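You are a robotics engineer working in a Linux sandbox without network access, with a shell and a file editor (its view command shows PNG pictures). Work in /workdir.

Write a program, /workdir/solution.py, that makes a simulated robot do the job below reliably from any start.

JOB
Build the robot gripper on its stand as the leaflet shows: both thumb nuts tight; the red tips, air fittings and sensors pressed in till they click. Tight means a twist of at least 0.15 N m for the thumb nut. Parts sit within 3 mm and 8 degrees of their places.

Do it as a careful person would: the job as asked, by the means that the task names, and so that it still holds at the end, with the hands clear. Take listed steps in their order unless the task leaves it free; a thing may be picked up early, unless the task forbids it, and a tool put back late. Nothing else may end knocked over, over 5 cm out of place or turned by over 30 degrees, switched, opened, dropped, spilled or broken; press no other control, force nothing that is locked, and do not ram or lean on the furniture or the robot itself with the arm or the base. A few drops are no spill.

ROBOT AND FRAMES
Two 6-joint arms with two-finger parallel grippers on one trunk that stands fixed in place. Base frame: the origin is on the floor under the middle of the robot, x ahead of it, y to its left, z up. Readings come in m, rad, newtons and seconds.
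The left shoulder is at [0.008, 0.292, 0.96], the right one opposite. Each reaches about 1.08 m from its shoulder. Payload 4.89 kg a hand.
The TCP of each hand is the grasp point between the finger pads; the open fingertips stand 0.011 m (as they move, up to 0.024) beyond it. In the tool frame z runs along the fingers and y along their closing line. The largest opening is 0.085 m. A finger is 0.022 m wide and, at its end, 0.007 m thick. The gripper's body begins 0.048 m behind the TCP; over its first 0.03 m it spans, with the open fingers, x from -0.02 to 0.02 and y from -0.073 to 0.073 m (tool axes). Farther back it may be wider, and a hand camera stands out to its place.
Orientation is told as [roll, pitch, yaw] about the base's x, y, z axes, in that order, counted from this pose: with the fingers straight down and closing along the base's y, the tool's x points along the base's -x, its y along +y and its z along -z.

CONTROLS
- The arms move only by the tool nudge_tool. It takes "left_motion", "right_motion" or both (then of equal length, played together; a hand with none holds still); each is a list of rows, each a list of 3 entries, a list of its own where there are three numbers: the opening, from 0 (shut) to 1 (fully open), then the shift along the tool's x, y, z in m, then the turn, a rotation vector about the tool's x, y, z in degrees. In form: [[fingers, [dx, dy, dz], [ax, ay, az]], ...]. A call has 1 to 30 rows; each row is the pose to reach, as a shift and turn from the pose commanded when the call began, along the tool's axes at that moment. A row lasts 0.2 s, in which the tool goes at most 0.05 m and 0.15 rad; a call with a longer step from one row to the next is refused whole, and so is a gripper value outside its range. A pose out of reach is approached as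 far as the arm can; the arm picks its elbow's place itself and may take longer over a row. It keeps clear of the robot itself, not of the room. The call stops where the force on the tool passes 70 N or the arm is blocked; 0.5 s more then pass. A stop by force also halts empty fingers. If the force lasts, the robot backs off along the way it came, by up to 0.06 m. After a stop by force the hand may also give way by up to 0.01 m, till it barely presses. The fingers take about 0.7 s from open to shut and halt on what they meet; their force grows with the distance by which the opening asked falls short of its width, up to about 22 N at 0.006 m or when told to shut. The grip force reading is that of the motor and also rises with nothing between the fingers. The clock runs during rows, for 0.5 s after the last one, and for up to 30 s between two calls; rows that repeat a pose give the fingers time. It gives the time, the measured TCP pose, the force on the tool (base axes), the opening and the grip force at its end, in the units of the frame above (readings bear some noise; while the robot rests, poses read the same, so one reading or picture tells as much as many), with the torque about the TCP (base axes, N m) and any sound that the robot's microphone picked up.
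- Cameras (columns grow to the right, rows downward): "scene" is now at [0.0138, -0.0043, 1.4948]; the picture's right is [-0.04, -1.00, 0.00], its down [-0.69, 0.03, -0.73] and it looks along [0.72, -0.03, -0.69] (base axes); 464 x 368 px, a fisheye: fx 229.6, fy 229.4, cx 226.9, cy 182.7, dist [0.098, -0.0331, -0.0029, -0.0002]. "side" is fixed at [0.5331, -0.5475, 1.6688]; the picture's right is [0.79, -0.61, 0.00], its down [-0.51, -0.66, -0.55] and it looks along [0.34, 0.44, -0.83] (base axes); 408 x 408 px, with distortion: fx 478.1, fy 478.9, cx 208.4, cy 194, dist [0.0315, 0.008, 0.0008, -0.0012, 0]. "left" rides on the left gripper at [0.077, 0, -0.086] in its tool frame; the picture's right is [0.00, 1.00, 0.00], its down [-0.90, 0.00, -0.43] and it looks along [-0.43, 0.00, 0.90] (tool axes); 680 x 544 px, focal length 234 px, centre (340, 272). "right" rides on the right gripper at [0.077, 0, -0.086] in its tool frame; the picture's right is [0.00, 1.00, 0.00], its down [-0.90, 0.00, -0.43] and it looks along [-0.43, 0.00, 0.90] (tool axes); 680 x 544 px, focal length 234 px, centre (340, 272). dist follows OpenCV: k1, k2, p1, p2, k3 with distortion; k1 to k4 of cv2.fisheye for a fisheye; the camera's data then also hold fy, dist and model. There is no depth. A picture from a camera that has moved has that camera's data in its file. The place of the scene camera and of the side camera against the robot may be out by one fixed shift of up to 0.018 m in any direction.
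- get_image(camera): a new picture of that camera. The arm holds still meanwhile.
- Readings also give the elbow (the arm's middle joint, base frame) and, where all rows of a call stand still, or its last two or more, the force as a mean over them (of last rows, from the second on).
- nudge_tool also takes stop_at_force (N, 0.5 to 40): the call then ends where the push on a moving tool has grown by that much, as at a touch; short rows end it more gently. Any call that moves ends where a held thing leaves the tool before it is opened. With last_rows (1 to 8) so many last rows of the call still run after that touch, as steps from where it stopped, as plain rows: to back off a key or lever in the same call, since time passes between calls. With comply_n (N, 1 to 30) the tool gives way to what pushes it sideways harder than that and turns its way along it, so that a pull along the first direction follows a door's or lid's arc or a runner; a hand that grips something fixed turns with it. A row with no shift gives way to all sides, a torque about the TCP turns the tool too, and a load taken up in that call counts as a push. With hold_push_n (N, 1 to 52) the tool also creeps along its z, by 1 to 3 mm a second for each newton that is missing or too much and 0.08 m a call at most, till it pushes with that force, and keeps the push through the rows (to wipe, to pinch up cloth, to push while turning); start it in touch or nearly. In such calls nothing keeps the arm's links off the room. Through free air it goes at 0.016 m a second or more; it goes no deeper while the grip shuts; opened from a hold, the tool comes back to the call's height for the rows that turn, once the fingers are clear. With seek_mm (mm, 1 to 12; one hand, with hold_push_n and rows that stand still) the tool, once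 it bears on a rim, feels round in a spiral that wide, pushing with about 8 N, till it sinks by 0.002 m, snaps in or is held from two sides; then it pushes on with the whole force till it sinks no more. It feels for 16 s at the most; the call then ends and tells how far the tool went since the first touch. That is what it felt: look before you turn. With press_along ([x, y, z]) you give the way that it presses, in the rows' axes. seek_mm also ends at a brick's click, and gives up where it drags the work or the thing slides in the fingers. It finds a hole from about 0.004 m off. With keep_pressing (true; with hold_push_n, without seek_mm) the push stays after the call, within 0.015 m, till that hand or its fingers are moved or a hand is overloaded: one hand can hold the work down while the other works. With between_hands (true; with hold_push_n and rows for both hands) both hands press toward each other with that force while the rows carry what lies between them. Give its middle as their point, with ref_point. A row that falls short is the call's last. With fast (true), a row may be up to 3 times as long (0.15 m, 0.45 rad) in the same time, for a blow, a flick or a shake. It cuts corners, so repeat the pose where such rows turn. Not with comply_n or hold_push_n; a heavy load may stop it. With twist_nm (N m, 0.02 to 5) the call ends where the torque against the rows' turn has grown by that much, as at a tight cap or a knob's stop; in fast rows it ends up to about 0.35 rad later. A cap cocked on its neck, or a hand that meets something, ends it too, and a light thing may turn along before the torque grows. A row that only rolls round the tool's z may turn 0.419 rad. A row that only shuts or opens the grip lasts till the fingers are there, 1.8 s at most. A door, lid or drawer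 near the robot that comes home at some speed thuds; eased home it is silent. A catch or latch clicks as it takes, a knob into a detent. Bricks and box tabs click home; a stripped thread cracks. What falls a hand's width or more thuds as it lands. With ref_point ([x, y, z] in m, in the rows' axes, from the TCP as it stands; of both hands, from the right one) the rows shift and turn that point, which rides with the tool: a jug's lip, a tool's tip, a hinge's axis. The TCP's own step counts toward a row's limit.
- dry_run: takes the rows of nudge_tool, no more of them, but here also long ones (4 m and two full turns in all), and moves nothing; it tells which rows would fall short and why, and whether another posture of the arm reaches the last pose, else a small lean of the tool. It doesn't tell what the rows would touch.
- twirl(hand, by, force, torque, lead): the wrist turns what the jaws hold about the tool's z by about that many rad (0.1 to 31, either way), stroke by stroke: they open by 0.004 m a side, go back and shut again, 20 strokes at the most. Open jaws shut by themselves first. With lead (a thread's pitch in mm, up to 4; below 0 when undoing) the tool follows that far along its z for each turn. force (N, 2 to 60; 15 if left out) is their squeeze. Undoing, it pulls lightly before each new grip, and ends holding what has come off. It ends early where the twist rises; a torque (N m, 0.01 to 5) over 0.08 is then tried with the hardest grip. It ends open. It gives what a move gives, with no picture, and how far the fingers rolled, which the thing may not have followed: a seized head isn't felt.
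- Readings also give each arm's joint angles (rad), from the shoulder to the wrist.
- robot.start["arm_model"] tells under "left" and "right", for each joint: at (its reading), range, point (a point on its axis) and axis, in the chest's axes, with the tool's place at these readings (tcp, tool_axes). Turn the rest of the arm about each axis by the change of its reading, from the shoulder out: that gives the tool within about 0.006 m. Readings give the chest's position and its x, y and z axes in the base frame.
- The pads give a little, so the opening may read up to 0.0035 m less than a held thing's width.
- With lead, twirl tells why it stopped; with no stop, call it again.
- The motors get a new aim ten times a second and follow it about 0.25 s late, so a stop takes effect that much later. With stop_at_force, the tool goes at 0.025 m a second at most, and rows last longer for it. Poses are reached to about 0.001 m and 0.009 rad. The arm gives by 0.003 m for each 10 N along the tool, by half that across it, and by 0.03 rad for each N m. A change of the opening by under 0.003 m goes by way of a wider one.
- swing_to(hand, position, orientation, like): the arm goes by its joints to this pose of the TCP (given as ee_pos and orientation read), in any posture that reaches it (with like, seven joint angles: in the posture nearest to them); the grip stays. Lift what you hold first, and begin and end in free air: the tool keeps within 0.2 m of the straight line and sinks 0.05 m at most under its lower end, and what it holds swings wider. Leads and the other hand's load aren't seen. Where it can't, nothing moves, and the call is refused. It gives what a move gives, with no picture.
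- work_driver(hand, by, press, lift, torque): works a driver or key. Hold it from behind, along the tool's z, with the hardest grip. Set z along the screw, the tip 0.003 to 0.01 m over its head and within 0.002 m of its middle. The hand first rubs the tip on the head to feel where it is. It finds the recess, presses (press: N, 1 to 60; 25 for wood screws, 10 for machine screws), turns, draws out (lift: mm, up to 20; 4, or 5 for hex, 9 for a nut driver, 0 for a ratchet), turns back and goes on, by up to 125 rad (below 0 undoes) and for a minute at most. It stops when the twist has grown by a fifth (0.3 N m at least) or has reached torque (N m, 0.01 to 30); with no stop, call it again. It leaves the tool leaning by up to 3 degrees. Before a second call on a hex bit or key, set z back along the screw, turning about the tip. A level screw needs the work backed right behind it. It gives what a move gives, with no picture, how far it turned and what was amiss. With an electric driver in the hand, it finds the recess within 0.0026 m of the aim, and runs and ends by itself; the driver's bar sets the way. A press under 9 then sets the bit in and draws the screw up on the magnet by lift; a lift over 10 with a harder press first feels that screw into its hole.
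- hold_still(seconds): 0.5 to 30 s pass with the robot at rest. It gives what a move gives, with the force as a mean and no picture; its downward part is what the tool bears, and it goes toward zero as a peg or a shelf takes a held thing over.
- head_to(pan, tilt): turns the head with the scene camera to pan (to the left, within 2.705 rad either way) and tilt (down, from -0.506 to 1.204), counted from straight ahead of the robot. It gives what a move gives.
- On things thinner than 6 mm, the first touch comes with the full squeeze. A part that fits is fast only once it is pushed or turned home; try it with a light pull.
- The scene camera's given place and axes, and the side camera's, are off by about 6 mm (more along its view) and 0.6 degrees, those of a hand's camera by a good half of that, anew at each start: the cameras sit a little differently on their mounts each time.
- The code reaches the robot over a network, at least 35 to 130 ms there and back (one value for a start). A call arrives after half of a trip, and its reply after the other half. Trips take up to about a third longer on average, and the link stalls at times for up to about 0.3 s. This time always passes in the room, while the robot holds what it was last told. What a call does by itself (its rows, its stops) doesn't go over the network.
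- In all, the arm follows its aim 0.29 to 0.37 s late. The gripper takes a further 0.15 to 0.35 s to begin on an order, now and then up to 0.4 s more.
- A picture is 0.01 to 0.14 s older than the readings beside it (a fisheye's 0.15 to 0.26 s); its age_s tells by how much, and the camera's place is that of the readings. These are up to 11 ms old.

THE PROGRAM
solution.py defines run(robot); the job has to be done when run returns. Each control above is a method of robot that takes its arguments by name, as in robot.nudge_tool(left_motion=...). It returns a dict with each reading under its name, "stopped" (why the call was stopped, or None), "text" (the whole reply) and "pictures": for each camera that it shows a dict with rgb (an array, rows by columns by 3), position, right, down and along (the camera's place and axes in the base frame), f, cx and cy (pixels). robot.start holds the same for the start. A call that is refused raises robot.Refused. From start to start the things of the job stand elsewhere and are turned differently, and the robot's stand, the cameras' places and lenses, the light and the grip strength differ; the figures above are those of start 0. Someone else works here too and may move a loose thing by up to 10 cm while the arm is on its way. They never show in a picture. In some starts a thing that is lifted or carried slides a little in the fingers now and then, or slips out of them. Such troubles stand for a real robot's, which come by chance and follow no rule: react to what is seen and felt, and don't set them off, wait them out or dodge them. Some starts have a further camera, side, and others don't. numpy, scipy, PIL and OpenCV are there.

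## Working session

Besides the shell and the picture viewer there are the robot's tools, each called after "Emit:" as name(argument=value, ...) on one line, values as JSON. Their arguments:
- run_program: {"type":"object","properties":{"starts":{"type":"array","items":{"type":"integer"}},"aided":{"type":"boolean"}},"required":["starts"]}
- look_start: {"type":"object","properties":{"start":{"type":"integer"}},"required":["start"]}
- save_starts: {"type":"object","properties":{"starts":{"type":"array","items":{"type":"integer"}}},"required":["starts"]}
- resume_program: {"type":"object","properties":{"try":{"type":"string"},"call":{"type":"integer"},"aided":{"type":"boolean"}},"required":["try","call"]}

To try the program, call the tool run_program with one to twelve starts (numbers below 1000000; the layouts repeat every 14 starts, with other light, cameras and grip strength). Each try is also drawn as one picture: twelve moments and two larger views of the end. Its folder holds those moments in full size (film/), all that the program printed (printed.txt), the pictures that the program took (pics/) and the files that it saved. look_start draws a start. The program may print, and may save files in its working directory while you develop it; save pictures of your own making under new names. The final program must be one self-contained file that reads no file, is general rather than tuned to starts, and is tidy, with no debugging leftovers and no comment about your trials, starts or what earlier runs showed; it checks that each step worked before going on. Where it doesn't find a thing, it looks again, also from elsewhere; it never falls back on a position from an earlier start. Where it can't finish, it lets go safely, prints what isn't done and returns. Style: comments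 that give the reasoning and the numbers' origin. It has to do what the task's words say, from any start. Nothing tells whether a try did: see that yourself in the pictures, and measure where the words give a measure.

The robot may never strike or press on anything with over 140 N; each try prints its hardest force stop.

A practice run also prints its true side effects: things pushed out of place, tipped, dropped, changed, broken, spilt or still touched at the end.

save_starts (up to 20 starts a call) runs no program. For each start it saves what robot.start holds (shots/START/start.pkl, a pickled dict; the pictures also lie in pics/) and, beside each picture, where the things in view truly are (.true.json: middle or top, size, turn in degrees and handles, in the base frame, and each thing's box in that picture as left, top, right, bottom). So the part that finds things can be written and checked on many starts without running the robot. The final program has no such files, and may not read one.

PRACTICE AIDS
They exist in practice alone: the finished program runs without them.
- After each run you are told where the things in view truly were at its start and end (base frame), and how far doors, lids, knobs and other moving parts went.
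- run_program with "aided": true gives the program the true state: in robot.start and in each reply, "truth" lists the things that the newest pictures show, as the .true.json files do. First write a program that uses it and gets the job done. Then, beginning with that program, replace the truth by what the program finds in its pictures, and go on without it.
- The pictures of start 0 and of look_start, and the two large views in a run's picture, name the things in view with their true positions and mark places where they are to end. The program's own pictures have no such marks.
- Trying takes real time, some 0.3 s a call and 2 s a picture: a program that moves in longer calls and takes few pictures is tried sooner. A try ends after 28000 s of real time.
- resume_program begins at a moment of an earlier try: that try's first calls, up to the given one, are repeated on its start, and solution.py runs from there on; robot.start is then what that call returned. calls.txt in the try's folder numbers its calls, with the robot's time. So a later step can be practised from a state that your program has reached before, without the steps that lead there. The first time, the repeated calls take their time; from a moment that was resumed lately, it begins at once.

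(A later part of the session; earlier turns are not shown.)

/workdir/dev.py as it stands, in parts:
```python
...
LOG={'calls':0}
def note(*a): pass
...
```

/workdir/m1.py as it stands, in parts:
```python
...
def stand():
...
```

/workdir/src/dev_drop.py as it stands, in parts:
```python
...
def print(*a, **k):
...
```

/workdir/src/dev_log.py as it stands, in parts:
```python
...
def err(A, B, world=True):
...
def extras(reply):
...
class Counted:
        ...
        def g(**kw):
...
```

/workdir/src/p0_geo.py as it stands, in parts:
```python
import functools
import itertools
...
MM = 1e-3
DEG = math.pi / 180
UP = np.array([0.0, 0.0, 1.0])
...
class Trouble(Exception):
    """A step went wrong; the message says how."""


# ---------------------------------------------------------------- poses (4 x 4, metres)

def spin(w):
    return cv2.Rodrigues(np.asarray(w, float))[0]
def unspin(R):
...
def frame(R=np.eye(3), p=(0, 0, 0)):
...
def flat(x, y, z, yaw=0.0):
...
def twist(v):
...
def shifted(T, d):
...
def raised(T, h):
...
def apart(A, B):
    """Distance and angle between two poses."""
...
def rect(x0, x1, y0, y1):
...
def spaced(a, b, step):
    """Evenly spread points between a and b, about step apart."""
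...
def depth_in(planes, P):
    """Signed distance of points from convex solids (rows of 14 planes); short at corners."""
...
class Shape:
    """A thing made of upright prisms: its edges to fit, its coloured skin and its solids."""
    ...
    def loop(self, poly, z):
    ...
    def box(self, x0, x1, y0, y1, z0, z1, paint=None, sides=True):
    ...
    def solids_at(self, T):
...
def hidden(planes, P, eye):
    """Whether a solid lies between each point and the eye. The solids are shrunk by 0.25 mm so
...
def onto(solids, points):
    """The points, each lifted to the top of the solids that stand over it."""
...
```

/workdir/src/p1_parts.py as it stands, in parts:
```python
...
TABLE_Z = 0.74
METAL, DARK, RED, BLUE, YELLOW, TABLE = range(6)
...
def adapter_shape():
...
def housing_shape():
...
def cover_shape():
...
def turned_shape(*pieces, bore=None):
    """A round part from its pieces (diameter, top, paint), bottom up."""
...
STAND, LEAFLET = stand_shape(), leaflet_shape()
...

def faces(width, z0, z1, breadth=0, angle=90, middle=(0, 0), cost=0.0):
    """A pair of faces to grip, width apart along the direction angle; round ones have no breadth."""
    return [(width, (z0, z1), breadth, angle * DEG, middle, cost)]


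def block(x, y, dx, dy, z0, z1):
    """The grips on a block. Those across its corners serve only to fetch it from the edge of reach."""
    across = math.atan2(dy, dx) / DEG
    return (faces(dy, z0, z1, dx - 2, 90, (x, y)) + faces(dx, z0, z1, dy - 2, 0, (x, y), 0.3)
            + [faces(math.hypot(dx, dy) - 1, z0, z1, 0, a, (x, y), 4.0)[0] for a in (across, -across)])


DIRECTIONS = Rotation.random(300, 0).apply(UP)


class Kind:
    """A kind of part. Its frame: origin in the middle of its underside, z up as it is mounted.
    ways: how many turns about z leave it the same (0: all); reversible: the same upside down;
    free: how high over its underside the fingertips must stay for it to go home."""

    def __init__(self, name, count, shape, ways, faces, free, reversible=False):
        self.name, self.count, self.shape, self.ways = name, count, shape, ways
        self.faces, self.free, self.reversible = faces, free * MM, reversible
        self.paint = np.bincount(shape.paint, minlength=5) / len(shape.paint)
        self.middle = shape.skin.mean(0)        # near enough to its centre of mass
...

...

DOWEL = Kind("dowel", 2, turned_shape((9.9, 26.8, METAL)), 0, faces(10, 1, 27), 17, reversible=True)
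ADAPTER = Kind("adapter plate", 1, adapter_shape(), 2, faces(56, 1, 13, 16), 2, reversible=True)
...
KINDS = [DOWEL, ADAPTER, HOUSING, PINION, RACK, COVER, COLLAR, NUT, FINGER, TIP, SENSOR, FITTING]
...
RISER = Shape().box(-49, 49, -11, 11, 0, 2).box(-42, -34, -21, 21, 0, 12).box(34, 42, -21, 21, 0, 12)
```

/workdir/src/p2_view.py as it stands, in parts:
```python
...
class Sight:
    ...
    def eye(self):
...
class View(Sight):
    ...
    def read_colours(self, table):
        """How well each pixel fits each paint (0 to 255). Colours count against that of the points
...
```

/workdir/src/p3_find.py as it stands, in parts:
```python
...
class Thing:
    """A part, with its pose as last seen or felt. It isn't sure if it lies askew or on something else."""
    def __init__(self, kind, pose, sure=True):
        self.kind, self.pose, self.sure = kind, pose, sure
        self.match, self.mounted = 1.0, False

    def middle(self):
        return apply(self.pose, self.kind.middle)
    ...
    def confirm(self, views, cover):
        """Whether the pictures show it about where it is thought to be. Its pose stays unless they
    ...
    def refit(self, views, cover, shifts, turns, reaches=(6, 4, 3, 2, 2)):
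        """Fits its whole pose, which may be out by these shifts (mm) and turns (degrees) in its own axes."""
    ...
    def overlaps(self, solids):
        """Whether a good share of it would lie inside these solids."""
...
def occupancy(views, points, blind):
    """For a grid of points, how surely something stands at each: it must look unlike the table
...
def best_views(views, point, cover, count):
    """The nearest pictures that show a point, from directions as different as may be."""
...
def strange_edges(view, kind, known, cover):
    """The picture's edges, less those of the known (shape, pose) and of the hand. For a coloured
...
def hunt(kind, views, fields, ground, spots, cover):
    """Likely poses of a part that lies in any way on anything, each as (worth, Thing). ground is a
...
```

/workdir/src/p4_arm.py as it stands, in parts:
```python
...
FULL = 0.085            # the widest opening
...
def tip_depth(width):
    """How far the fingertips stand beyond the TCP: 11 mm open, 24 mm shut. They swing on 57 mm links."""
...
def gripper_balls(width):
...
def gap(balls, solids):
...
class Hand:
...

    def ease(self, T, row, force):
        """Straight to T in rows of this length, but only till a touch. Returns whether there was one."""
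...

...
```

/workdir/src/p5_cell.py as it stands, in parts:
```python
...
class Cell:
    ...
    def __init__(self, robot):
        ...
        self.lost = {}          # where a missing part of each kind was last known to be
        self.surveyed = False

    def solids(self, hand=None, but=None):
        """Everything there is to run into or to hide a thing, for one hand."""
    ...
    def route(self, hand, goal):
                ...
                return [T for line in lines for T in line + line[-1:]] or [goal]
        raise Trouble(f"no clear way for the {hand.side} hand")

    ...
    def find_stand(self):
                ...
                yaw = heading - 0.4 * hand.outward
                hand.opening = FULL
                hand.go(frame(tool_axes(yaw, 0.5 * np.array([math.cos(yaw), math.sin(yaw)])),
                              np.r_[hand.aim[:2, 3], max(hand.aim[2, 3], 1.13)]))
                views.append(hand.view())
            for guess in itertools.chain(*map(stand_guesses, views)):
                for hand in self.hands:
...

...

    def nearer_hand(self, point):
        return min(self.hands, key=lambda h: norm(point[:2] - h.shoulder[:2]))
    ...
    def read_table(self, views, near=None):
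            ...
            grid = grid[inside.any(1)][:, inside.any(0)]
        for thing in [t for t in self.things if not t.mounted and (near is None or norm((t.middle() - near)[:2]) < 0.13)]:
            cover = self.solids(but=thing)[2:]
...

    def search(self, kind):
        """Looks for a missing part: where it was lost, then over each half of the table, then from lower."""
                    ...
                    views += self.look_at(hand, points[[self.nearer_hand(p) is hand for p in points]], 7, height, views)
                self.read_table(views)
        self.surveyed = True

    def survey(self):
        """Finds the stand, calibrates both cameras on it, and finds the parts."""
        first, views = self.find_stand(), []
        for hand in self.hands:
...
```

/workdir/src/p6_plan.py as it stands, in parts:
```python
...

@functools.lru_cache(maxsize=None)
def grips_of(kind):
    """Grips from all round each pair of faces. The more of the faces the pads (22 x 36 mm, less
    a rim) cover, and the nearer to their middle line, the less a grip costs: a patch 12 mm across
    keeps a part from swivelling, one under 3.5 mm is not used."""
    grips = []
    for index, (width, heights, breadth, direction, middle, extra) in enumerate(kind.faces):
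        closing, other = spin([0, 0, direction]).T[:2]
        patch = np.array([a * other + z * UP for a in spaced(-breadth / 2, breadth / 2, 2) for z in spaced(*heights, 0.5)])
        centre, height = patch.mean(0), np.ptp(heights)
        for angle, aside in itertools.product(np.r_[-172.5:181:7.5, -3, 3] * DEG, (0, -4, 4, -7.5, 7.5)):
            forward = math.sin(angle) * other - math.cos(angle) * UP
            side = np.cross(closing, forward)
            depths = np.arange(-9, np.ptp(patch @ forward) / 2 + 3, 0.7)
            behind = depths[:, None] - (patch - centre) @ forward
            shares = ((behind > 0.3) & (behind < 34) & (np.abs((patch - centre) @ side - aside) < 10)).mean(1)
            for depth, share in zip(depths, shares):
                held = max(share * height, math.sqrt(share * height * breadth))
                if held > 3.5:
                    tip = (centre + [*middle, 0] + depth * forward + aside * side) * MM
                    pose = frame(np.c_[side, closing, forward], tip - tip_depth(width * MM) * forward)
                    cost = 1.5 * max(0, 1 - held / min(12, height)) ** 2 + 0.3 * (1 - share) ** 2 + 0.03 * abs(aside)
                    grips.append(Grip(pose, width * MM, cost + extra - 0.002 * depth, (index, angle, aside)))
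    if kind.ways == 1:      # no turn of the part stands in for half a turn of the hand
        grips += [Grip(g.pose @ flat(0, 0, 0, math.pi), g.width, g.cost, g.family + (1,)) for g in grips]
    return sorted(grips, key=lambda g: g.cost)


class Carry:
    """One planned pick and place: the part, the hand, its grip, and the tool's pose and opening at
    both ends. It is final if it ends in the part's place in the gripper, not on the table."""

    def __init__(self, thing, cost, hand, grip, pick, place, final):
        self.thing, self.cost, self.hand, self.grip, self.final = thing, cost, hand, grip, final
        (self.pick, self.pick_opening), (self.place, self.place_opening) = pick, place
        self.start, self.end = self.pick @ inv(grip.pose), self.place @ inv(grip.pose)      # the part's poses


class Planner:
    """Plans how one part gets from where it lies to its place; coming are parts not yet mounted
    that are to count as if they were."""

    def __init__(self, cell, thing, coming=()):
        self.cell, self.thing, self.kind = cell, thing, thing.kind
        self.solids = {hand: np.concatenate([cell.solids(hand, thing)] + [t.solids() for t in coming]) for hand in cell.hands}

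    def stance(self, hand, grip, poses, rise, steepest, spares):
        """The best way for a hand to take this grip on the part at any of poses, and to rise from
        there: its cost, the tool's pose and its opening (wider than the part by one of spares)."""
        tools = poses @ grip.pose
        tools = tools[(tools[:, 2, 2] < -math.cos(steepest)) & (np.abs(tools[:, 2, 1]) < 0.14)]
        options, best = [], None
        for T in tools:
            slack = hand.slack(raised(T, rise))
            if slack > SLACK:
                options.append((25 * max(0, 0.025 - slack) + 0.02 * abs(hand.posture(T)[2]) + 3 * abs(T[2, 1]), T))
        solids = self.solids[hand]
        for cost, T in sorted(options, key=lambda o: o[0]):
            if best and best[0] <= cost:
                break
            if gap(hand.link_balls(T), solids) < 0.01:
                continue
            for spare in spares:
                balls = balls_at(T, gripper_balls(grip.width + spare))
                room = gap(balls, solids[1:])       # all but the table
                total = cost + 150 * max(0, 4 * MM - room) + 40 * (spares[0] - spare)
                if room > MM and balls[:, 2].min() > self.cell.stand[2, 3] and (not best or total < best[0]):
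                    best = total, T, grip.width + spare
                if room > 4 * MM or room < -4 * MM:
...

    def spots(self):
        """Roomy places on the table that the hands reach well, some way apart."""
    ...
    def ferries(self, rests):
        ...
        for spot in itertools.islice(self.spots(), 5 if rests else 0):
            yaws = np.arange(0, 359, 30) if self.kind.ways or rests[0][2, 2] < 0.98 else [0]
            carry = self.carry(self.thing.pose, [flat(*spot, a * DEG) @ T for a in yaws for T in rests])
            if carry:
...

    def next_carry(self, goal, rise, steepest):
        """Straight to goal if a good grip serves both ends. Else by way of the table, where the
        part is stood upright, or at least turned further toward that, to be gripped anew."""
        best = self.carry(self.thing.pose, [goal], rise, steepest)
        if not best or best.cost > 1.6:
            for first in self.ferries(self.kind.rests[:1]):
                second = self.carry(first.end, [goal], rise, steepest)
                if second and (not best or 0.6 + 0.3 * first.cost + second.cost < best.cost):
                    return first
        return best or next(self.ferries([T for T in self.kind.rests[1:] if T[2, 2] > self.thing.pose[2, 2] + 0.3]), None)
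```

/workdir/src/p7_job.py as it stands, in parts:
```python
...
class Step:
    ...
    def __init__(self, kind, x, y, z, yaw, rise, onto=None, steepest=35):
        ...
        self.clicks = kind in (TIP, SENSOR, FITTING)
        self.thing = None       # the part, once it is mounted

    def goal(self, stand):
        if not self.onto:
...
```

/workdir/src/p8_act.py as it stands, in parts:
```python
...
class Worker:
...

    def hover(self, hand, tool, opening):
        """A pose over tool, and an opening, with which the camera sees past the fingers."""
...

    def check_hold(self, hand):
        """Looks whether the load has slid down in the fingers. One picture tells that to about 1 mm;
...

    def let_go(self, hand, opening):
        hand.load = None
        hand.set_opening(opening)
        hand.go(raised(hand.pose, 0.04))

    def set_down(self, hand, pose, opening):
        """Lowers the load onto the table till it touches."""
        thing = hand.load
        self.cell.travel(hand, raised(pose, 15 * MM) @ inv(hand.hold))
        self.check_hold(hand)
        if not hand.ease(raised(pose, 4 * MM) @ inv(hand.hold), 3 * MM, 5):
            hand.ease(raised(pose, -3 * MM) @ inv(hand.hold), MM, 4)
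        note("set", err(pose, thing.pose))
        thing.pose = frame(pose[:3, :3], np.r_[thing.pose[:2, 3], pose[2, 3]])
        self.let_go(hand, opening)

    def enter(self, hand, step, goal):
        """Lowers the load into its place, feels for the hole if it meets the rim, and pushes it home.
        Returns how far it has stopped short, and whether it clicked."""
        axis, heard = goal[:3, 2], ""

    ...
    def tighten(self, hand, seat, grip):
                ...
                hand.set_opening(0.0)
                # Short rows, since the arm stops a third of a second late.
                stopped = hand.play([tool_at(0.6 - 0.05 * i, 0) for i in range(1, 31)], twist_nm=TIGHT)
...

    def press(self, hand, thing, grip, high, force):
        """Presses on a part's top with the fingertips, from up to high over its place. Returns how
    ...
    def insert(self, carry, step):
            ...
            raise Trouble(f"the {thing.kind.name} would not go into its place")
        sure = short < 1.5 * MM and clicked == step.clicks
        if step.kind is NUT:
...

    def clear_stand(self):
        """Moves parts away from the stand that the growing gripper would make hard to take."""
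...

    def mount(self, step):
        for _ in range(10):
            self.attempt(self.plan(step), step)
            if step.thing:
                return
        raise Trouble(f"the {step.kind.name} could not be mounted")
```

```bash
cd /workdir && cat old/t13.out | cut -c1-250; python3 - <<'E'
def sub(f,a,b,c=1):
    s=open(f).read(); assert s.count(a)>=1,(f,a); open(f,'w').write(s.replace(a,b,c))
def between(f,a,b,new):
    s=open(f).read(); i=s.index(a); j=s.index(b,i) if b else len(s); open(f,'w').write(s[:i]+new+s[j:])
sub('src/p0_geo.py','''    """A step went wrong; the message says how."""
''','''    """A step went wrong; the message says how."""


class NoWay(Trouble):
    """No clear way to a pose is known; nothing has moved."""
''')
between('src/p1_parts.py','def faces(','DIRECTIONS =','''def faces(width, z0, z1, breadth=0, angle=90, middle=(0, 0), cost=0.0):
    """A pair of faces to grip, width apart along the direction angle; round ones have no breadth.
    Their own frame has its y across them."""
    return [(width, (z0, z1), breadth, flat(middle[0] * MM, middle[1] * MM, 0, (angle - 90) * DEG), cost)]


def block(x, y, dx, dy, z0, z1):
    """The grips on a block. Those across its corners serve only to fetch it from the edge of reach."""
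    across = math.atan2(dy, dx) / DEG
    return (faces(dy, z0, z1, dx - 2, 90, (x, y)) + faces(dx, z0, z1, dy - 2, 0, (x, y), 0.3)
            + [faces(math.hypot(dx, dy) - 1, z0, z1, 0, a, (x, y), 4.0)[0] for a in (across, -across)])


def ends(height, size, x=0, y=0):
    """The grip on a part's top and underside, on a patch of this size."""
    return [(height, (-size / 2, size / 2), size, frame(spin([90 * DEG, 0, 0]), np.array([x, y, height / 2]) * MM), 0.3)]


''')
sub('src/p1_parts.py','''    free: how high over its underside the fingertips must stay for it to go home."""

    def __init__(self, name, count, shape, ways, faces, free, reversible=False):
        self.name, self.count, self.shape, self.ways = name, count, shape, ways
        self.faces, self.free, self.reversible = faces, free * MM, reversible
''','''    free: how high over its underside the fingertips must stay for it to go home;
    spare: further faces, by which it can be got out of an awkward place."""

    def __init__(self, name, count, shape, ways, faces, free, spare=(), reversible=False):
        self.name, self.count, self.shape, self.ways = name, count, shape, ways
        self.faces, self.free, self.spare, self.reversible = faces, free * MM, spare, reversible
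''')
between('src/p1_parts.py','DOWEL = Kind','KINDS =','''DOWEL = Kind("dowel", 2, turned_shape((9.9, 26.8, METAL)), 0, faces(10, 1, 27), 17, ends(28, 7), reversible=True)
ADAPTER = Kind("adapter plate", 1, adapter_shape(), 2, faces(56, 1, 13, 16), 2, faces(56, 1, 13, 60), reversible=True)
HOUSING = Kind("housing", 1, housing_shape(), 2, faces(56, 6, 29, 16), 6, faces(56, 1, 29, 60))
PINION = Kind("pinion", 1, turned_shape((18.6, 10.2, YELLOW), (11, 19.7, YELLOW), bore=5.9), 0,
              faces(12, 11, 20) + faces(17.5, 1, 10, cost=0.3), 13, ends(20, 8))
RACK = Kind("rack", 2, Shape().box(-31.7, 31.7, -5.8, 6.5, 0, 11, METAL).box(11, 27.3, -5.8, 6.5, 11, 32.6, METAL), 1,
            block(19.1, 0.3, 16.3, 13, 12, 33), 14,
            faces(13, 1, 11, 50, 90, (0, 0.3)) + faces(64, 1, 11, 11, 0) + ends(34, 12, 19.1) + ends(11.5, 12, -5))
COVER = Kind("cover plate", 1, cover_shape(), 2, faces(56, 1, 7, 16), 1.2, faces(56, 1, 7, 60))
COLLAR = Kind("collar", 2, turned_shape((15.8, 8.4, DARK), bore=6.6), 0, faces(16, 1, 8), 1.5, ends(9, 11), reversible=True)
NUT = Kind("thumb nut", 2, turned_shape((16, 4.6, YELLOW), (21.4, 17.1, YELLOW), bore=5.8), 0,
           faces(21.2, 6, 17), 8.5, ends(18, 12))
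FINGER = Kind("finger", 2, Shape().box(-12, 12, -17, 16.7, 0, 17.5, METAL).box(-4.9, 4.9, -17, -0.8, 17.5, 58.6, METAL), 1,
              block(0, -8.8, 10, 16.4, 24, 52), 24, block(0, 0, 24, 34, 1, 17)[:2] + ends(60, 9, 0, -8.8))
TIP = Kind("red tip", 2, Shape().box(-8.2, 8.2, -11.2, 11.2, 0, 20.3, RED).loop(rect(-5.2, 5.2, -8.4, 8.4), 0), 2,
           block(0, 0, 17, 23, 3, 20), 3, ends(22, 14))
SENSOR = Kind("sensor", 2, turned_shape((11.3, 18, METAL), (16, 22, METAL), (12.4, 35.3, METAL), (13.2, 46.3, YELLOW)), 0,
              faces(14, 27, 47), 27, faces(11.5, 1, 18) + ends(48, 8))
FITTING = Kind("air fitting", 2, turned_shape((7.1, 12.5, YELLOW), (13.2, 21.7, METAL), (13, 32.8, DARK),
                                              (13.8, 36.9, BLUE), bore=4.9), 0, faces(13.8, 22, 37), 22, ends(38, 6))
''')
between('src/p6_plan.py','@functools.lru_cache(maxsize=None)','class Carry','''@functools.lru_cache(maxsize=None)
def grips_of(kind, spare):
    """Grips from all round each pair of faces. The more of the faces the pads (22 x 36 mm, less
    a rim) cover, and the nearer to their middle line, the less a grip costs: a patch 12 mm across
    keeps a part from swivelling, one under 3.5 mm is not used."""
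    grips = []
    for index, (width, heights, breadth, own, extra) in enumerate([*kind.faces, *(kind.spare if spare else ())]):
        patch = np.array([(x, 0, z) for x in spaced(-breadth / 2, breadth / 2, 2) for z in spaced(*heights, 0.5)])
        centre, height = patch.mean(0), np.ptp(heights)
        asides = (0, -4, 4, -7.5, 7.5) if breadth < 40 else (0, -12, 12, -24, 24)
        for angle, aside in itertools.product(np.r_[-172.5:181:7.5, -3, 3] * DEG, asides):
            R = spin([0, math.pi + angle, 0])
            side, forward = R[:, 0], R[:, 2]
            depths = np.arange(-9, np.ptp(patch @ forward) / 2 + 3, 1.4 if spare else 0.7)
            behind = depths[:, None] - (patch - centre) @ forward
            shares = ((behind > 0.3) & (behind < 34) & (np.abs((patch - centre) @ side - aside) < 10)).mean(1)
            for depth, share in zip(depths, shares):
                held = max(share * height, math.sqrt(share * height * breadth))
                if held > 3.5:
                    pose = own @ frame(R, (centre + depth * forward + aside * side) * MM - tip_depth(width * MM) * forward)
                    cost = 1.5 * max(0, 1 - held / min(12, height)) ** 2 + 0.3 * (1 - share) ** 2 + 0.03 * abs(aside)
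                    grips.append(Grip(pose, width * MM, cost + extra - 0.002 * depth, (index, angle, aside)))
    if kind.ways == 1:      # no turn of the part stands in for half a turn of the hand
        grips += [Grip(g.pose @ flat(0, 0, 0, math.pi), g.width, g.cost, g.family + (1,)) for g in grips]
    return sorted(grips, key=lambda g: g.cost)


''')
between('src/p6_plan.py','class Carry','    def spots','''class Carry:
    """One planned pick and place: the part, the hand, its grip, and at both ends the tool's pose, its
    opening and the way out. It is final if it ends in the part's place in the gripper."""

    def __init__(self, thing, cost, hand, grip, pick, place, final):
        self.thing, self.cost, self.hand, self.grip, self.final = thing, cost, hand, grip, final
        (self.pick, self.pick_opening, self.way), (self.place, self.place_opening, _) = pick, place
        self.start, self.end = self.pick @ inv(grip.pose), self.place @ inv(grip.pose)      # the part's poses


class Planner:
    """Plans how one part gets from where it lies to its place; coming are parts not yet mounted
    that are to count as if they were. From an awkward place a part is taken by any faces, with the
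    jaws aslant if need be, and drawn out along the fingers."""

    def __init__(self, cell, thing, coming=(), awkward=False):
        self.cell, self.thing, self.kind, self.awkward = cell, thing, thing.kind, awkward
        self.solids = {hand: np.concatenate([cell.solids(hand, thing)] + [t.solids() for t in coming]) for hand in cell.hands}

    def stance(self, hand, grip, poses, rise, spares, awkward=False):
        """The best way for a hand to take this grip on the part at any of poses, and to rise from
        there: its cost, the tool's pose, its opening (wider than the part by one of spares) and way out."""
        options, best, solids = [], None, self.solids[hand]
        for T in poses @ grip.pose:
            way = -T[:3, 2] if awkward else UP
            slack = min(hand.slack(T), hand.slack(shifted(T, rise * way)))
            if slack > SLACK:
                failures = sum(d < 8 * MM and a < 25 * DEG for d, a in (apart(T, F) for F in self.cell.failed_picks))
                options.append((25 * max(0, 0.025 - slack) + 0.02 * abs(hand.posture(T)[2]) + 3 * abs(T[2, 1]) + failures, T, way))
        for cost, T, way in sorted(options, key=lambda o: o[0]):
            if best and best[0] <= cost:
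                break
            if gap(hand.link_balls(T), solids) < 0.01:
                continue
            for spare in spares:
                opening = min(FULL, grip.width + spare)
                balls = np.vstack([balls_at(shifted(T, out * way), gripper_balls(opening))
                                   for out in ((0, rise / 3, rise) if awkward else (0,))])
                room = gap(balls, solids[1:])       # all but the table
                total = cost + 150 * max(0, 4 * MM - room) + 40 * (spares[0] - spare)
                if room > MM and balls[:, 2].min() > self.cell.stand[2, 3] and (not best or total < best[0]):
                    best = total, T, opening, way
                if room > 4 * MM or room < -4 * MM - (spare - spares[-1]) / 2 * awkward:
                    break
        return best

    def carry(self, start, ends, rise=None, steepest=STEEPEST):
        """The best Carry from the pose start to one of ends, or None. With a rise, the end is the
        part's place in the gripper, and it is lowered so far into it."""
        kind, final, turns = self.kind, rise is not None, self.kind.turns()
        starts, ends = start @ turns, np.concatenate([T @ turns[turns[:, 2, 2] > 0] for T in ends])
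        floor = self.cell.stand[2, 3] + 1.4 * MM
        options, taken = [], {}
        for grip in grips_of(kind, self.awkward):
            # Of grips that differ only in depth, those 2.5 mm apart are enough.
            twins = taken.setdefault(grip.family, [])
            if final and (grip.corners[:, 2].min() < kind.free or grip.cost > 3) \\
                    or any(math.dist(grip.pose[:3, 3], p) < 2.5 * MM for p in twins):
                continue
            leans, usable = [], []
            for poses, limit, slant in ((starts, STEEPEST, 0.7 if self.awkward else 0.14), (ends, steepest, 0.14)):
                upright = -poses[:, 2, :3] @ grip.pose[:3, 2]
                lowest = (poses[:, 2, :3] @ grip.corners.T).min(1) + poses[:, 2, 3]
                fits = (upright > math.cos(limit)) & (lowest > floor) & (np.abs(poses[:, 2, :3] @ grip.pose[:3, 1]) < slant)
                if not fits.any():
                    break
                leans.append(math.acos(min(1, upright[fits].max())))
                usable.append(fits)
            else:
                twins.append(grip.pose[:3, 3])
                options.append((grip.cost + leans[0] ** 2 + (2 * leans[1] if final else leans[1] ** 2), grip, *usable))
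        best, spares = None, (22 * MM,) * self.awkward + (14 * MM, 9 * MM, 5 * MM)
        for cost, grip, at_start, at_end in sorted(options, key=lambda o: o[0]):
            if best and best.cost <= cost:
                break
            if gap(balls_at(grip.pose, gripper_balls(grip.width + 1.5 * MM)), kind.shape.planes) < 0:
                continue
            for hand in self.cell.hands:
                pick = self.stance(hand, grip, starts[at_start], HOVER, spares, self.awkward)
                place = pick and self.stance(hand, grip, ends[at_end], rise if final else HOVER, (7 * MM, 4 * MM))
                if place and (not best or cost + pick[0] + place[0] < best.cost):
                    best = Carry(self.thing, cost + pick[0] + place[0], hand, grip, pick[1:], place[1:], final)
        return best

''')
between('src/p6_plan.py','    def next_carry','\n\nXXXX' if False else None,'''    def next_carry(self, goal, rise, steepest):
        """Straight to goal if a good grip serves both ends. Else by way of the table, where the
        part is stood upright, or at least turned further toward that, to be gripped anew."""
        best = self.carry(self.thing.pose, [goal], rise, steepest)
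        if not best or best.cost > 1.6:
            for first in self.ferries(self.kind.rests[:1]):
                second = self.carry(first.end, [goal], rise, steepest)
                if second and (not best or 0.6 + 0.3 * first.cost + second.cost < best.cost):
                    return first
        return best or next(self.ferries([T for T in self.kind.rests[1:] if T[2, 2] > self.thing.pose[2, 2] + 0.3]), None)

    def into_the_open(self):
        """The easiest carry to a free spot, where the part may lie in any way; upright is worth some trouble."""
        upright, anyhow = (next(self.ferries(rests), None) for rests in (self.kind.rests[:1], self.kind.rests))
        return upright if upright and upright.cost < anyhow.cost + 1.5 else anyhow


''')
sub('src/p6_plan.py',"yaws = np.arange(0, 359, 30) if self.kind.ways or rests[0][2, 2] < 0.98 else [0]\n            carry = self.carry(self.thing.pose, [flat(*spot, a * DEG) @ T for a in yaws for T in rests])",
 "carry = self.carry(self.thing.pose, [flat(*spot, a * DEG) @ T for T in rests\n                                                 for a in range(0, 360 if self.kind.ways or abs(T[2, 2]) < 0.98 else 1, 30)])")
# cell
sub('src/p5_cell.py','''        self.surveyed = False

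    def solids''','''        self.failed_picks = []  # tool poses not to be tried again,
        self.ghosts = []        # and places where a part seemed to be but wasn't
        self.surveyed = False

    def solids''')
sub('src/p5_cell.py','raise Trouble(f"no clear way for the {hand.side} hand")','raise NoWay(f"no clear way for the {hand.side} hand")')
sub('src/p5_cell.py','''                hand.opening = FULL
                self.travel(hand, options.pop()[0])
                views.append(hand.view())
                taken.append(seen_from(views[-1]))
''','''                with contextlib.suppress(NoWay):
                    hand.opening = FULL
                    self.travel(hand, options.pop()[0])
                    views.append(hand.view())
                    taken.append(seen_from(views[-1]))
''')
sub('src/p0_geo.py','import functools','import contextlib\nimport functools')
sub('src/p5_cell.py','''    def nearer_hand''','''    def ground(self, step):
        """The grid over the table, lifted onto all that stands on it but the leaflet."""
        return onto(np.delete(self.solids()[2:], len(STAND.planes), 0), self.table_points(step))

    def sights(self, step):
        """Points just over all the places where a part can come to lie."""
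        P = self.ground(step).reshape(-1, 3) + 5 * MM * UP
        return P[depth_in(LEAFLET.solids_at(self.leaflet), P)[:, 0] > 0]

    def nearer_hand''')
sub('src/p5_cell.py','''        for thing in [t for t in self.things if not t.mounted and (near''','''        for thing in [t for t in self.things if t.sure and not t.mounted and (near''')
between('src/p5_cell.py','    def search(','    def survey','''    def rummage(self, kind, views):
        """Adds a missing part that lies askew or on top of something, if the pictures show one."""
        grid, ground, cover = self.table_points(2 * MM), self.ground(2 * MM), self.solids()[2:]
        known = [(STAND, self.stand), (LEAFLET, self.leaflet)] + [(t.kind.shape, t.pose) for t in self.things]
        known += [(RISER, self.riser)] * (self.riser is not None)
        fields = {view: strange_edges(view, kind, known, cover) for view in views}
        likely = (occupancy(views, grid + 6 * MM * UP, LEAFLET.solids_at(self.leaflet))[0] > 0.3) | (ground - grid).any(2)
        found = []
        for row, column in itertools.product(range(0, grid.shape[0], 72), range(0, grid.shape[1], 72)):
            tile = np.s_[row:row + 72:2, column:column + 72]        # 14 cm square
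            spots = ground[tile][likely[tile]]
            near = best_views(views, spots.mean(0), cover, 6) if len(spots) > 15 else []
            if len(near) > 2:
                found += hunt(kind, near, [fields[view] for view in near], ground, spots, cover)
        for worth, thing in sorted(found, key=lambda f: -f[0]):
            # A part is worth 1 to 1.6, the best of the rest about 0.9.
            if worth > 0.92 and not thing.overlaps(cover) and all(norm(thing.middle() - p) > 0.012 for p in self.ghosts):
                note("rummage", worth, thing.match, thing.middle() / MM, thing.pose[2, :3])
                return self.things.append(thing)

    def look_round(self, near):
        """Reads the table round a point anew; the stand, if it is near, takes more pictures."""
        self.surveyed = False
        points = self.sights(0.02)
        points = points[np.argsort(norm((points - near)[:, :2], axis=1))[:150]]     # within 14 cm
        views = self.look_at(self.nearer_hand(near), points, 4 if norm((near - self.stand[:3, 3])[:2]) > 0.2 else 6, 0.2)
        self.read_table(views, near)
        return views

    def search(self, kind, views=None):
        """Looks for a missing part: where it was lost, then over each half of the table, then from lower."""
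        if views is None:
            views = self.look_round(self.lost[kind]) if kind in self.lost else []
        self.surveyed = False
        for height in (0.24, 0.19):
            if kind in self.missing():
                points = self.sights(0.03)
                for hand in sorted(self.hands, key=lambda h: -apart(h.aim, self.home(h))[0]):
                    views = views + self.look_at(hand, points[[self.nearer_hand(p) is hand for p in points]], 7, height, views)
                self.read_table(views)
            if kind in self.missing():
                self.rummage(kind, views)
        self.surveyed = True

''')
sub('src/p5_cell.py','''        self.read_table(views)
        self.surveyed = True
''','''        self.read_table(views)
        for kind in KINDS:
            if kind in self.missing():
                self.search(kind, views)
        self.surveyed = True
''')
E
grep -n "self.surveyed = True" src/p5_cell.py
```

```text
279:        self.surveyed = True
300:        self.surveyed = True
```

```bash
cd /workdir && python3 - <<'E'
def sub(f,a,b,c=1):
    s=open(f).read(); assert s.count(a)>=1,(f,a); open(f,'w').write(s.replace(a,b,c))
def between(f,a,b,new):
    s=open(f).read(); i=s.index(a); j=s.index(b,i) if b else len(s); open(f,'w').write(s[:i]+new+s[j:])
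sub('src/p5_cell.py','self.search(kind, views)\n        self.surveyed','self.search(kind)\n        self.surveyed')
sub('src/p4_arm.py','''    def ease(self''','''    def rise(self, height):
        """Straight up from where the hand is, as far as it can."""
        self.play(self.line(self.aim, raised(self.pose, height)))

    def ease(self''')
F='src/p8_act.py'
between(F,'    def hover(','    def check_hold','''    def hover(self, hand, tool, opening, way=UP):
        """A pose over tool, and an opening, with which the camera sees past the fingers."""
        solids = self.cell.solids(hand)
        for wide, height in itertools.product((FULL, opening + 0.025, opening), (HOVER, HOVER + 0.025, HOVER + 0.05)):
            T, wide = shifted(tool, height * way), min(wide, FULL)
            if hand.slack(T) > SLACK / 2 and hand.clearance(T, solids, gripper_balls(wide)) > 8 * MM:
                return T, wide
        return shifted(tool, HOVER * way), opening

    def pick(self, carry):
        hand, grip, thing = carry.hand, carry.grip, carry.thing
        thing.pose = carry.start
        above, hand.opening = self.hover(hand, carry.pick, carry.pick_opening, carry.way)
        self.cell.travel(hand, above)
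        view = hand.view()
        there = not thing.sure or thing.confirm([view], self.cover(hand, thing))
        note("hover", view.n, *thing.dbg)
        if not there:
            raise Trouble(f"the {thing.kind.name} is no longer where it was")
        tool = thing.pose @ grip.pose
        hand.set_opening(carry.pick_opening)
        hand.go(shifted(above, (tool - carry.pick)[:3, 3] - 10 * MM * carry.way) @ frame((inv(carry.pick) @ tool)[:3, :3]))
        if hand.ease(tool, 5 * MM, 6):
            raise Trouble(f"the fingers met something on the way to the {thing.kind.name}")
        e = err(tool, hand.pose)
        hand.home_in(tool)
        hand.set_opening(max(0, grip.width - 10 * MM) * thing.sure)     # well past the 6 mm that give the full squeeze
        note("shut", hand.width / MM, e[:3], err(tool, hand.pose), hand.force, hand.reply[hand.side + "_grip_force"])
        if not (-4 * MM < hand.width - grip.width < 2 * MM if thing.sure else hand.width > 4 * MM):
            if hand.width < hand.opening + 1.5 * MM:
                self.cell.ghosts += [thing.middle()] * (not thing.sure)
            hand.set_opening(carry.pick_opening)
            raise Trouble(f"the fingers didn't get the {thing.kind.name}")
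        # The pads centre the part and square it; only along them does it stay where it stood.
        off = inv(hand.pose) @ tool
        hand.load, hand.hold = thing, twist([off[0, 3], 0, off[2, 3], 0, unspin(off)[1], 0]) @ inv(grip.pose)
        if thing.sure:
            hand.go(shifted(hand.aim, HOVER * carry.way))
        elif hand.ease(shifted(hand.aim, HOVER * carry.way), 5 * MM, 15):
            hand.load = None
            hand.set_opening(carry.pick_opening)
            raise Trouble(f"the {thing.kind.name} is caught")

''')
between(F,'    def let_go','    def enter','''    def let_go(self, hand, opening):
        hand.load = None
        hand.set_opening(min(FULL, max(opening, hand.width + 4 * MM)))
        hand.rise(0.04)

    def set_down(self, hand, pose, opening):
        """Lowers the load onto the table till it touches."""
        thing = hand.load
        self.cell.travel(hand, raised(pose, 0.025) @ inv(hand.hold))
        self.check_hold(hand)
        if not hand.ease(raised(pose, 4 * MM) @ inv(hand.hold), 3 * MM, 5):
            hand.ease(raised(pose, (-3 if thing.sure else -8) * MM) @ inv(hand.hold), MM, 4)
        note("set", err(pose, thing.pose))
        thing.pose = frame(pose[:3, :3], np.r_[thing.pose[:2, 3], pose[2, 3]])
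        self.let_go(hand, opening)
        if not thing.sure:
            self.cell.lose(thing, thing.middle())
            self.cell.search(thing.kind)

''')
between(F,'                # Short rows, since the arm stops','    def press','''                note("gripped", hand.torque)
                # Short rows, since the arm stops a third of a second late.
                stopped = hand.play([tool_at(0.6 - 0.05 * i, 0) for i in range(1, 31)], twist_nm=TIGHT)
                note("twist", stopped, err(tool_at(0.6, 0), hand.pose), hand.width / MM, hand.force, hand.torque, extras(hand.reply))
                if "the torque grew" in (stopped or ""):
                    a0 = unspin(hand.pose[:3, :3] @ tool_at(0, 0)[:3, :3].T)[2]
                    for i in range(1, 7):
                        hand.play([tool_at(a0 - 0.07 * i, 0)])
                        note("static", i, err(tool_at(a0, 0), hand.pose)[5], hand.torque, extras(hand.reply))
                    return True
        return False

''')
sub(F,'''        hand.go(raised(hand.pose, 0.04))
        return over''','''        hand.rise(0.04)
        return over''')
between(F,'        sure = short < 1.5','    def clear_stand','''        if step.kind is not NUT:
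            self.let_go(hand, carry.place_opening)
        self.finish(carry, step, goal, short, short < 1.5 * MM and clicked == step.clicks)

    def finish(self, carry, step, goal, short, felt_home):
        """Sees to it that a part which has entered its place sits there. Unless both the feel and a
        picture say so, the fingertips press it home and measure its height."""
        hand, thing = carry.hand, carry.thing
        thing.pose = goal
        if step.kind is NUT:
            tight, felt_home = self.tighten(hand, goal, carry.grip), False
            self.let_go(hand, carry.grip.width + 10 * MM)
            if not tight:
                raise Trouble("the thumb nut didn't get tight")
        above, hand.opening = self.hover(hand, goal @ carry.grip.pose, carry.place_opening)
        hand.follow(hand.line(hand.aim, above) + [above] * 2)
        self.last_look = hand.view()
        LOG.setdefault('after', []).append((self.last_look.n, thing.kind.name, goal, True))
        seen = Thing(thing.kind, goal)
        there = seen.refit([self.last_look], self.cover(hand, thing), *PLAY.get(thing.kind, NO_PLAY))
        note("after", self.last_look.n, *seen.dbg)
        over = 0 if felt_home and there else self.press(hand, thing, carry.grip, max(0, short), 35 if step.clicks else 12)
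        if abs(over) > 2.5 * MM:
            raise Trouble(f"the {thing.kind.name} doesn't sit in its place")
        thing.pose = (seen.pose if thing.kind in PLAY else goal) @ inv(goal) @ step.goal(self.cell.stand)
        thing.mounted, step.thing = True, thing

    def find_in_place(self, carry, step, views):
        """Whether a lost part is in its place, or part way into it; it then counts as found there."""
        thing, goal, cover = carry.thing, carry.end, self.cell.solids()[2:]
        tries = [Thing(thing.kind, raised(goal, height)) for height in np.arange(0, step.rise + MM, 4 * MM)]
        for guess in tries:
            guess.refit(views, cover, (1, 1, 2), (4, 4, 1), (3, 2, 2))
        best = max(tries, key=lambda t: t.match)
        note("in place?", best.match, err(goal, best.pose))
        if best.match > 0.5 and all(norm(best.middle() - p) > 0.012 for p in self.cell.ghosts):
            thing.pose, thing.sure = best.pose, False
            self.cell.things.append(thing)
        return thing in self.cell.things

    def recover(self, carry, step):
        """After a mishap: puts back what is still held, or else looks what has become of the part."""
        hand, thing, cell = carry.hand, carry.thing, self.cell
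        if hand.load:
            try:
                return self.put_back(hand, carry)
            except Trouble:
                if hand.load:
                    raise
        near = hand.pose[:3, 3]
        hand.rise(max(0.02, TABLE_Z + 0.11 - near[2]))
        if thing in cell.things:
            cell.lose(thing, near)
        views = cell.look_round(near)
        if carry.final and thing.kind in cell.missing() and norm((near - carry.place[:3, 3])[:2]) < 0.04 \\
                and self.find_in_place(carry, step, views):
            high = thing.pose[2, 3] - carry.end[2, 3]
            if step.pressed < 2:        # if pressing doesn't seat it, it is taken out again
                step.pressed += 1
                hand.opening = carry.place_opening
                cell.travel(hand, raised(carry.place, high + 0.045))
                try:
                    self.finish(carry, step, carry.end, high, False)
                except Trouble as trouble:
                    note("TROUBLE", str(trouble))
                    return self.recover(carry, step)
        cell.search(thing.kind, views)
        note("found", [(t.kind.name, (t.middle() / MM).round(), t.pose[2, :3].round(2), round(t.match, 2)) for t in cell.things[-1:]])

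    def put_back(self, hand, carry):
        """Puts the load where it was taken from, or in the open if it was being taken there."""
        self.set_down(hand, *((carry.start, carry.pick_opening) if carry.final else (carry.end, carry.place_opening)))

    def carries(self, step):
        """What could be done next for a step, the most direct first."""
        cell, goal = self.cell, step.goal(self.cell.stand)
        things = sorted(cell.loose(step.kind), key=lambda t: norm(t.middle() - goal[:3, 3]))
        blocked = any(norm((t.middle() - goal[:3, 3])[:2]) < 0.07 and not t.sure for t in things)
        for thing in things:
            if thing.sure and not blocked:
                yield Planner(cell, thing).next_carry(goal, step.rise + APPROACH, step.steepest)
        for thing in things:
            yield Planner(cell, thing, awkward=True).into_the_open()
        for thing, other in sorted(itertools.product(things, cell.things), key=lambda p: norm(p[0].middle() - p[1].middle())):
            if other is not thing and other.kind in KINDS and not other.mounted \\
                    and norm(thing.middle() - other.middle()) < 0.06 + (thing.kind.size + other.kind.size) / 2:
                yield Planner(cell, other, awkward=True).into_the_open()

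    def attempt(self, carry, step=None):
        note("==", carry.thing.kind.name, carry.hand.side, carry.final, carry.cost, carry.grip.family, carry.grip.corners[:, 2].min() / MM)
        try:
            self.pick(carry)
            if carry.final:
                self.insert(carry, step)
            else:
                self.set_down(carry.hand, carry.end, carry.place_opening)
        except Trouble as trouble:
            note("TROUBLE", str(trouble), carry.hand.pose[:3, 3] / MM)
            self.cell.failed_picks.append(carry.pick)
            self.recover(carry, step)

''')
between(F,'    def mount(',None,'''    def mount(self, step):
        cell, name = self.cell, step.kind.name
        for _ in range(12):
            if not cell.loose(step.kind):
                cell.search(step.kind)
            if not cell.loose(step.kind):
                raise Trouble(f"a {name} was not found")
            carry = next(filter(None, self.carries(step)), None)
            if carry:
                self.attempt(carry, step)
            else:       # perhaps it was misread
                note("NO CARRY", [(t.middle() / MM, t.pose[2, :3]) for t in cell.loose(step.kind)])
                for thing in cell.loose(step.kind):
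                    cell.ghosts += [thing.middle()] * (not thing.sure)
                    cell.lose(thing, thing.middle())
            if step.thing:
                return
        raise Trouble(f"the {name} could not be mounted")

    def withdraw(self):
        """Lowers what is still held till it rests on something, lets go, and takes the hands away."""
        for hand in self.cell.hands:
            with contextlib.suppress(Trouble):
                if hand.load:
                    hand.ease(raised(hand.aim, TABLE_Z - hand.aim[2, 3]), 3 * MM, 4)
                    self.let_go(hand, FULL)
        for hand in self.cell.hands:
            with contextlib.suppress(Trouble):
                if self.cell.stand is not None:
                    self.cell.park(hand)


''')
sub('src/p7_job.py','''        self.thing = None       # the part, once it is mounted
''','''        self.thing = None       # the part, once it is mounted
        self.pressed = 0        # how often it was found in its place after a mishap
''')
sub('src/p3_find.py','''        self.match, self.mounted = 1.0, False
''','''        self.match, self.mounted = 1.0, False
        self.dbg = ()
''')
E
cat old/t13.out | cut -c1-250; cat t16.py
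```

```text
from dev import *
from fake import Fake
K={k.name:k for k in KINDS+[STRIP]}
def load(n):
    L=pickle.load(open(f'old/lay{n}.pkl','rb')); c=Cell(Fake(n)); c.stand,c.leaflet,c.surveyed=L['stand'],L['leaf'],True
    c.things=[Thing(K[k],p) for k,p in L['things']]; return c
class W(Worker):
    def attempt(s,k,step=None):
        th=k.thing; c=s.cell; h=k.hand; t=time.time()
        s.out+=f'{th.kind.name[:4]}:{k.hand.side[0]}{k.cost:.1f}/{k.grip.family[0]},{k.grip.family[1]/DEG:.0f},{k.grip.family[2]:.0f},z{k.grip.corners[:,2].min()*1e3:.0f}'+(' ' if k.final else '> ')
        try:
            th.pose=k.start; above,h.opening=s.hover(h,k.pick,k.pick_opening); c.travel(h,above); h.opening=k.grip.width; h.go(k.pick); h.load,h.hold=th,inv(k.grip.pose); h.opening-=.01; h.robot.pad=.01
            h.go(raised(h.aim,HOVER)); c.travel(h,raised(k.place,step.rise+APPROACH if k.final else .015)); h.go(k.place); h.load=None; h.robot.pad=0; h.opening=k.place_opening; h.go(raised(h.pose,.04))
        except Trouble as e: s.out+=f'[{e}] '; h.load=None; h.robot.pad=0
        th.pose=k.end
        if k.final: th.pose=step.goal(c.stand); th.mounted=True; step.thing=th
if __name__=='__main__':
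  for n in map(int,sys.argv[1:]):
    c=load(n); t0=time.time(); w=W(c,leaflet_steps()); w.out=''
    for h in c.hands: h.opening=FULL; h.go(c.home(h))
    w.clear_stand(); w.out+=f'({time.time()-t0:.0f}s) '
    for st in w.steps:
        try: w.mount(st)
        except Trouble as e: w.out+='FAIL '+str(e)+' '
    print(n,round(time.time()-t0),w.out,flush=True)
```

```bash
cd /workdir && python3 - <<'E'
def sub(f,a,b,c=1):
    s=open(f).read(); assert s.count(a)>=1,(f,a); open(f,'w').write(s.replace(a,b,c))
F='src/p8_act.py'
sub(F,'''        things = sorted(cell.loose(step.kind), key=lambda t: norm(t.middle() - goal[:3, 3]))
        blocked = any(norm((t.middle() - goal[:3, 3])[:2]) < 0.07 and not t.sure for t in things)
        for thing in things:
            if thing.sure and not blocked:
''','''        things = sorted(self.next_parts(step), key=lambda t: norm(t.middle() - goal[:3, 3]))
        for thing in things:
            if thing.sure:
''')
sub(F,'''    def carries(self''','''    def next_parts(self, step):
        """The parts that could serve a step. One that lies askew goes first: it may be in the way."""
        if not self.cell.loose(step.kind):
            self.cell.search(step.kind)
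        things = self.cell.loose(step.kind)
        return [t for t in things if not t.sure] or things

    def carries(self''')
s=open(F).read(); i=s.index('    def mount('); j=s.index('    def withdraw')
open(F,'w').write(s[:i]+'''    def mount(self, step):
        cell, name = self.cell, step.kind.name
        for _ in range(12):
            things = self.next_parts(step)
            if not things:
                raise Trouble(f"a {name} was not found")
            carry = next(filter(None, self.carries(step, things)), None)
            if carry:
                self.attempt(carry, step)
            else:       # perhaps they were misread
                note("NO CARRY", [(t.middle() / MM, t.pose[2, :3]) for t in things])
                for thing in things:
                    cell.ghosts += [thing.middle()] * (not thing.sure)
                    cell.lose(thing, thing.middle())
            if step.thing:
                return
        raise Trouble(f"the {name} could not be mounted")

'''+s[j:])
sub(F,'def carries(self, step):','def carries(self, step, things):')
sub(F,'things = sorted(self.next_parts(step), key','things = sorted(things, key')
E
sleep 240; cat old/t13.out | cut -c1-250; ps aux | grep t13 | head -2
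```

```text
0 t 5 79 counts [] err [] notup [] low [('finger', 0.56, 0.32, 0.88), ('cover plate', 0.64, 0.55, 1.0), ('rack', 0.65, 0.39, 0.87)]
1 t 9 24 counts [] err [] notup [] low [('dowel', 0.6, 0.38, 0.54), ('cover plate', 0.62, 0.5, 0.99), ('sensor', 0.62, 0.26, 0.99)]
2 t 3 29 counts [] err [] notup [] low [('finger', 0.58, 0.34, 0.97), ('finger', 0.63, 0.5, 1.01), ('rack', 0.66, 0.38, 1.0)]
3 t 4 26 counts [] err [] notup [] low [('sensor', 0.6, 0.34, 0.98), ('collar', 0.61, 0.3, 0.96), ('rack', 0.62, 0.35, 1.0)]
5 t 4 28 counts [] err [] notup [] low [('dowel', 0.62, 0.33, 0.55), ('finger', 0.62, 0.4, 0.94), ('finger', 0.63, 0.42, 0.95)]
6 t 4 22 counts [] err [] notup [] low [('dowel', 0.59, 0.33, 0.51), ('sensor', 0.6, 0.33, 0.99), ('cover plate', 0.61, 0.54, 0.98)]
7 t 3 25 counts [] err [] notup [] low [('finger', 0.62, 0.49, 0.99), ('finger', 0.63, 0.4, 0.84), ('air fitting', 0.66, 0.44, 0.92)]
8 t 3 22 counts [] err [] notup [('dowel', [1.0, 0.3, 0.0])] low [('rack', 0.59, 0.43, 0.92), ('finger', 0.62, 0.43, 0.97), ('air fitting', 0.63, 0.42, 0.94)]
9 t 3 107 counts [] err [] notup [] low [('air fitting', 0.51, 0.4, 0.97), ('finger', 0.53, 0.38, 0.95), ('finger', 0.55, 0.31, 0.65)]
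10 t 4 25 counts [] err [('red tip', np.float64(0.2), 2)] notup [] low [('rack', 0.62, 0.15, 0.82), ('finger', 0.63, 0.28, 0.91), ('finger', 0.64, 0.45, 1.0)]
11 t 4 74 counts [] err [] notup [] low [('rack', 0.54, 0.26, 0.87), ('finger', 0.62, 0.28, 0.97), ('rack', 0.62, 0.35, 0.94)]
13 t 3 24 counts [] err [] notup [] low [('finger', 0.61, 0.34, 0.86), ('rack', 0.63, 0.38, 0.88), ('pinion', 0.63, 0.54, 1.01)]
agent     4870  0.0  0.0   4320  2652 ?        S    21:49   0:00 grep t13
```

```bash
cd /workdir && (timeout 570 python3 t16.py 8 9 1 > old/t16.out 2>&1 &) ; cat > t32.py <<'E'
from t30 import *
for run,n in (('017_start0',0),('017_start6',6)):
    got=[]
    for r,d,c,V,tr in cases(run,n):
        if (n,d['n']) in ((0,3),(6,1),(0,4),(6,2),(6,5)): continue
        c.things+=got; kind=K[d['kind']]; t0=time.time()
        for h in c.hands: h.opening=FULL; h.go(c.home(h))
        table, blinds = c.open_points(0.02) - 5 * MM * UP, c.blinds()
        for v in V: v.read_colours(table[~hidden(blinds, table, v.eye()) & (norm(table - v.eye(), axis=1) < 0.45)])
        m=len(c.things); c.rummage(kind,V); t1=time.time()
        if len(c.things)==m: print(n,d['n'],kind.name,'none'); continue
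        t=c.things[-1]; ok=any(norm(t.middle()-p)<0.015 for p in tr)
        if ok: got.append(t)
        k=Planner(c,t,awkward=True).into_the_open()
        print(n,d['n'],kind.name,ok,(t.middle()*1e3).round(),round(t.match,2),round(t1-t0),round(time.time()-t1),k and (k.hand.side,round(k.cost,1),k.grip.family[0],k.way.round(1),k.end[2,:3].round(1),round(k.pick_opening*1e3)),flush=True)
E
timeout 575 python3 t32.py; cat old/t16.out
```

```text
0 0 dowel True [850. -59. 775.] 0.77 23 351 ('right', np.float64(0.9), 0, array([-0. ,  0.2,  1. ]), array([ 1., -0.,  0.]), 32)
8 86 (11s) dowe:l0.5/0,0,0,z17 dowe:r2.0/0,60,0,z6> dowe:l0.5/0,0,0,z17 adap:l0.3/0,-7,0,z3 hous:l0.0/0,0,0,z6 pini:l1.1/0,-7,-4,z13 rack:l0.2/0,0,-4,z17 rack:l0.2/0,0,-4,z17 cove:l0.1/0,0,0,z2 coll:l0.2/0,0,0,z2 coll:l0.2/0,0,0,z2 thum:l0.2/0,0,0,z9 thum:l0.2/0,0,0,z9 fing:l0.0/0,0,0,z25 fing:r1.1/0,38,0,z28> fing:l0.0/0,0,0,z25 red :l0.0/0,0,0,z3 red :l0.0/0,0,0,z3 air :l0.1/0,0,4,z22 air :r0.3/0,-22,0,z17> air :l0.1/0,0,-4,z22 sens:l0.5/0,3,8,z28 sens:l0.4/0,-3,8,z30 
9 81 (3s) dowe:l0.8/0,-3,0,z18 dowe:l0.5/0,0,0,z17 adap:l0.4/0,-3,0,z2 hous:l1.1/0,-15,0,z6 pini:l0.6/0,-3,0,z13 rack:l0.9/1,7,4,z17 rack:l0.2/0,0,-4,z17 cove:l0.4/0,0,0,z2 coll:l1.0/0,-3,8,z2 coll:l0.2/0,0,0,z2 thum:l0.8/0,-3,0,z9 thum:l0.2/0,0,0,z9 fing:l0.6/0,-7,0,z25 fing:r-0.0/0,0,0,z22> fing:l0.7/1,-7,0,z30 red :l0.6/1,-7,0,z3 red :r5.2/3,-38,0,z2> red :l0.6/0,-15,0,z3 air :r0.9/0,-15,8,z23 air :l0.2/0,0,-4,z22 sens:l1.1/0,15,8,z30 sens:l1.2/0,-15,8,z30 
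1 83 (16s) dowe:l0.5/0,0,0,z17 dowe:l0.5/0,0,0,z17 adap:l0.1/0,0,0,z2 hous:l0.0/0,0,0,z6 pini:l1.4/0,-38,-8,z11> pini:l0.4/0,0,0,z13 rack:l0.2/0,0,-4,z17 rack:l0.2/0,0,-4,z17 cove:l0.1/0,0,0,z2 coll:r1.2/0,-15,-8,z2 coll:l0.5/0,-3,0,z2 thum:l1.1/0,-3,0,z12 thum:l0.7/0,-3,0,z9 fing:l0.0/0,0,0,z25 fing:r1.3/1,-22,0,z30 red :l0.0/0,0,0,z3 red :l0.0/0,0,0,z3 air :l0.2/0,-3,0,z25 air :r-0.0/0,0,0,z20> air :l0.4/0,-7,0,z25 sens:l0.5/0,-3,-8,z28 sens:l0.6/0,-3,8,z30 
```

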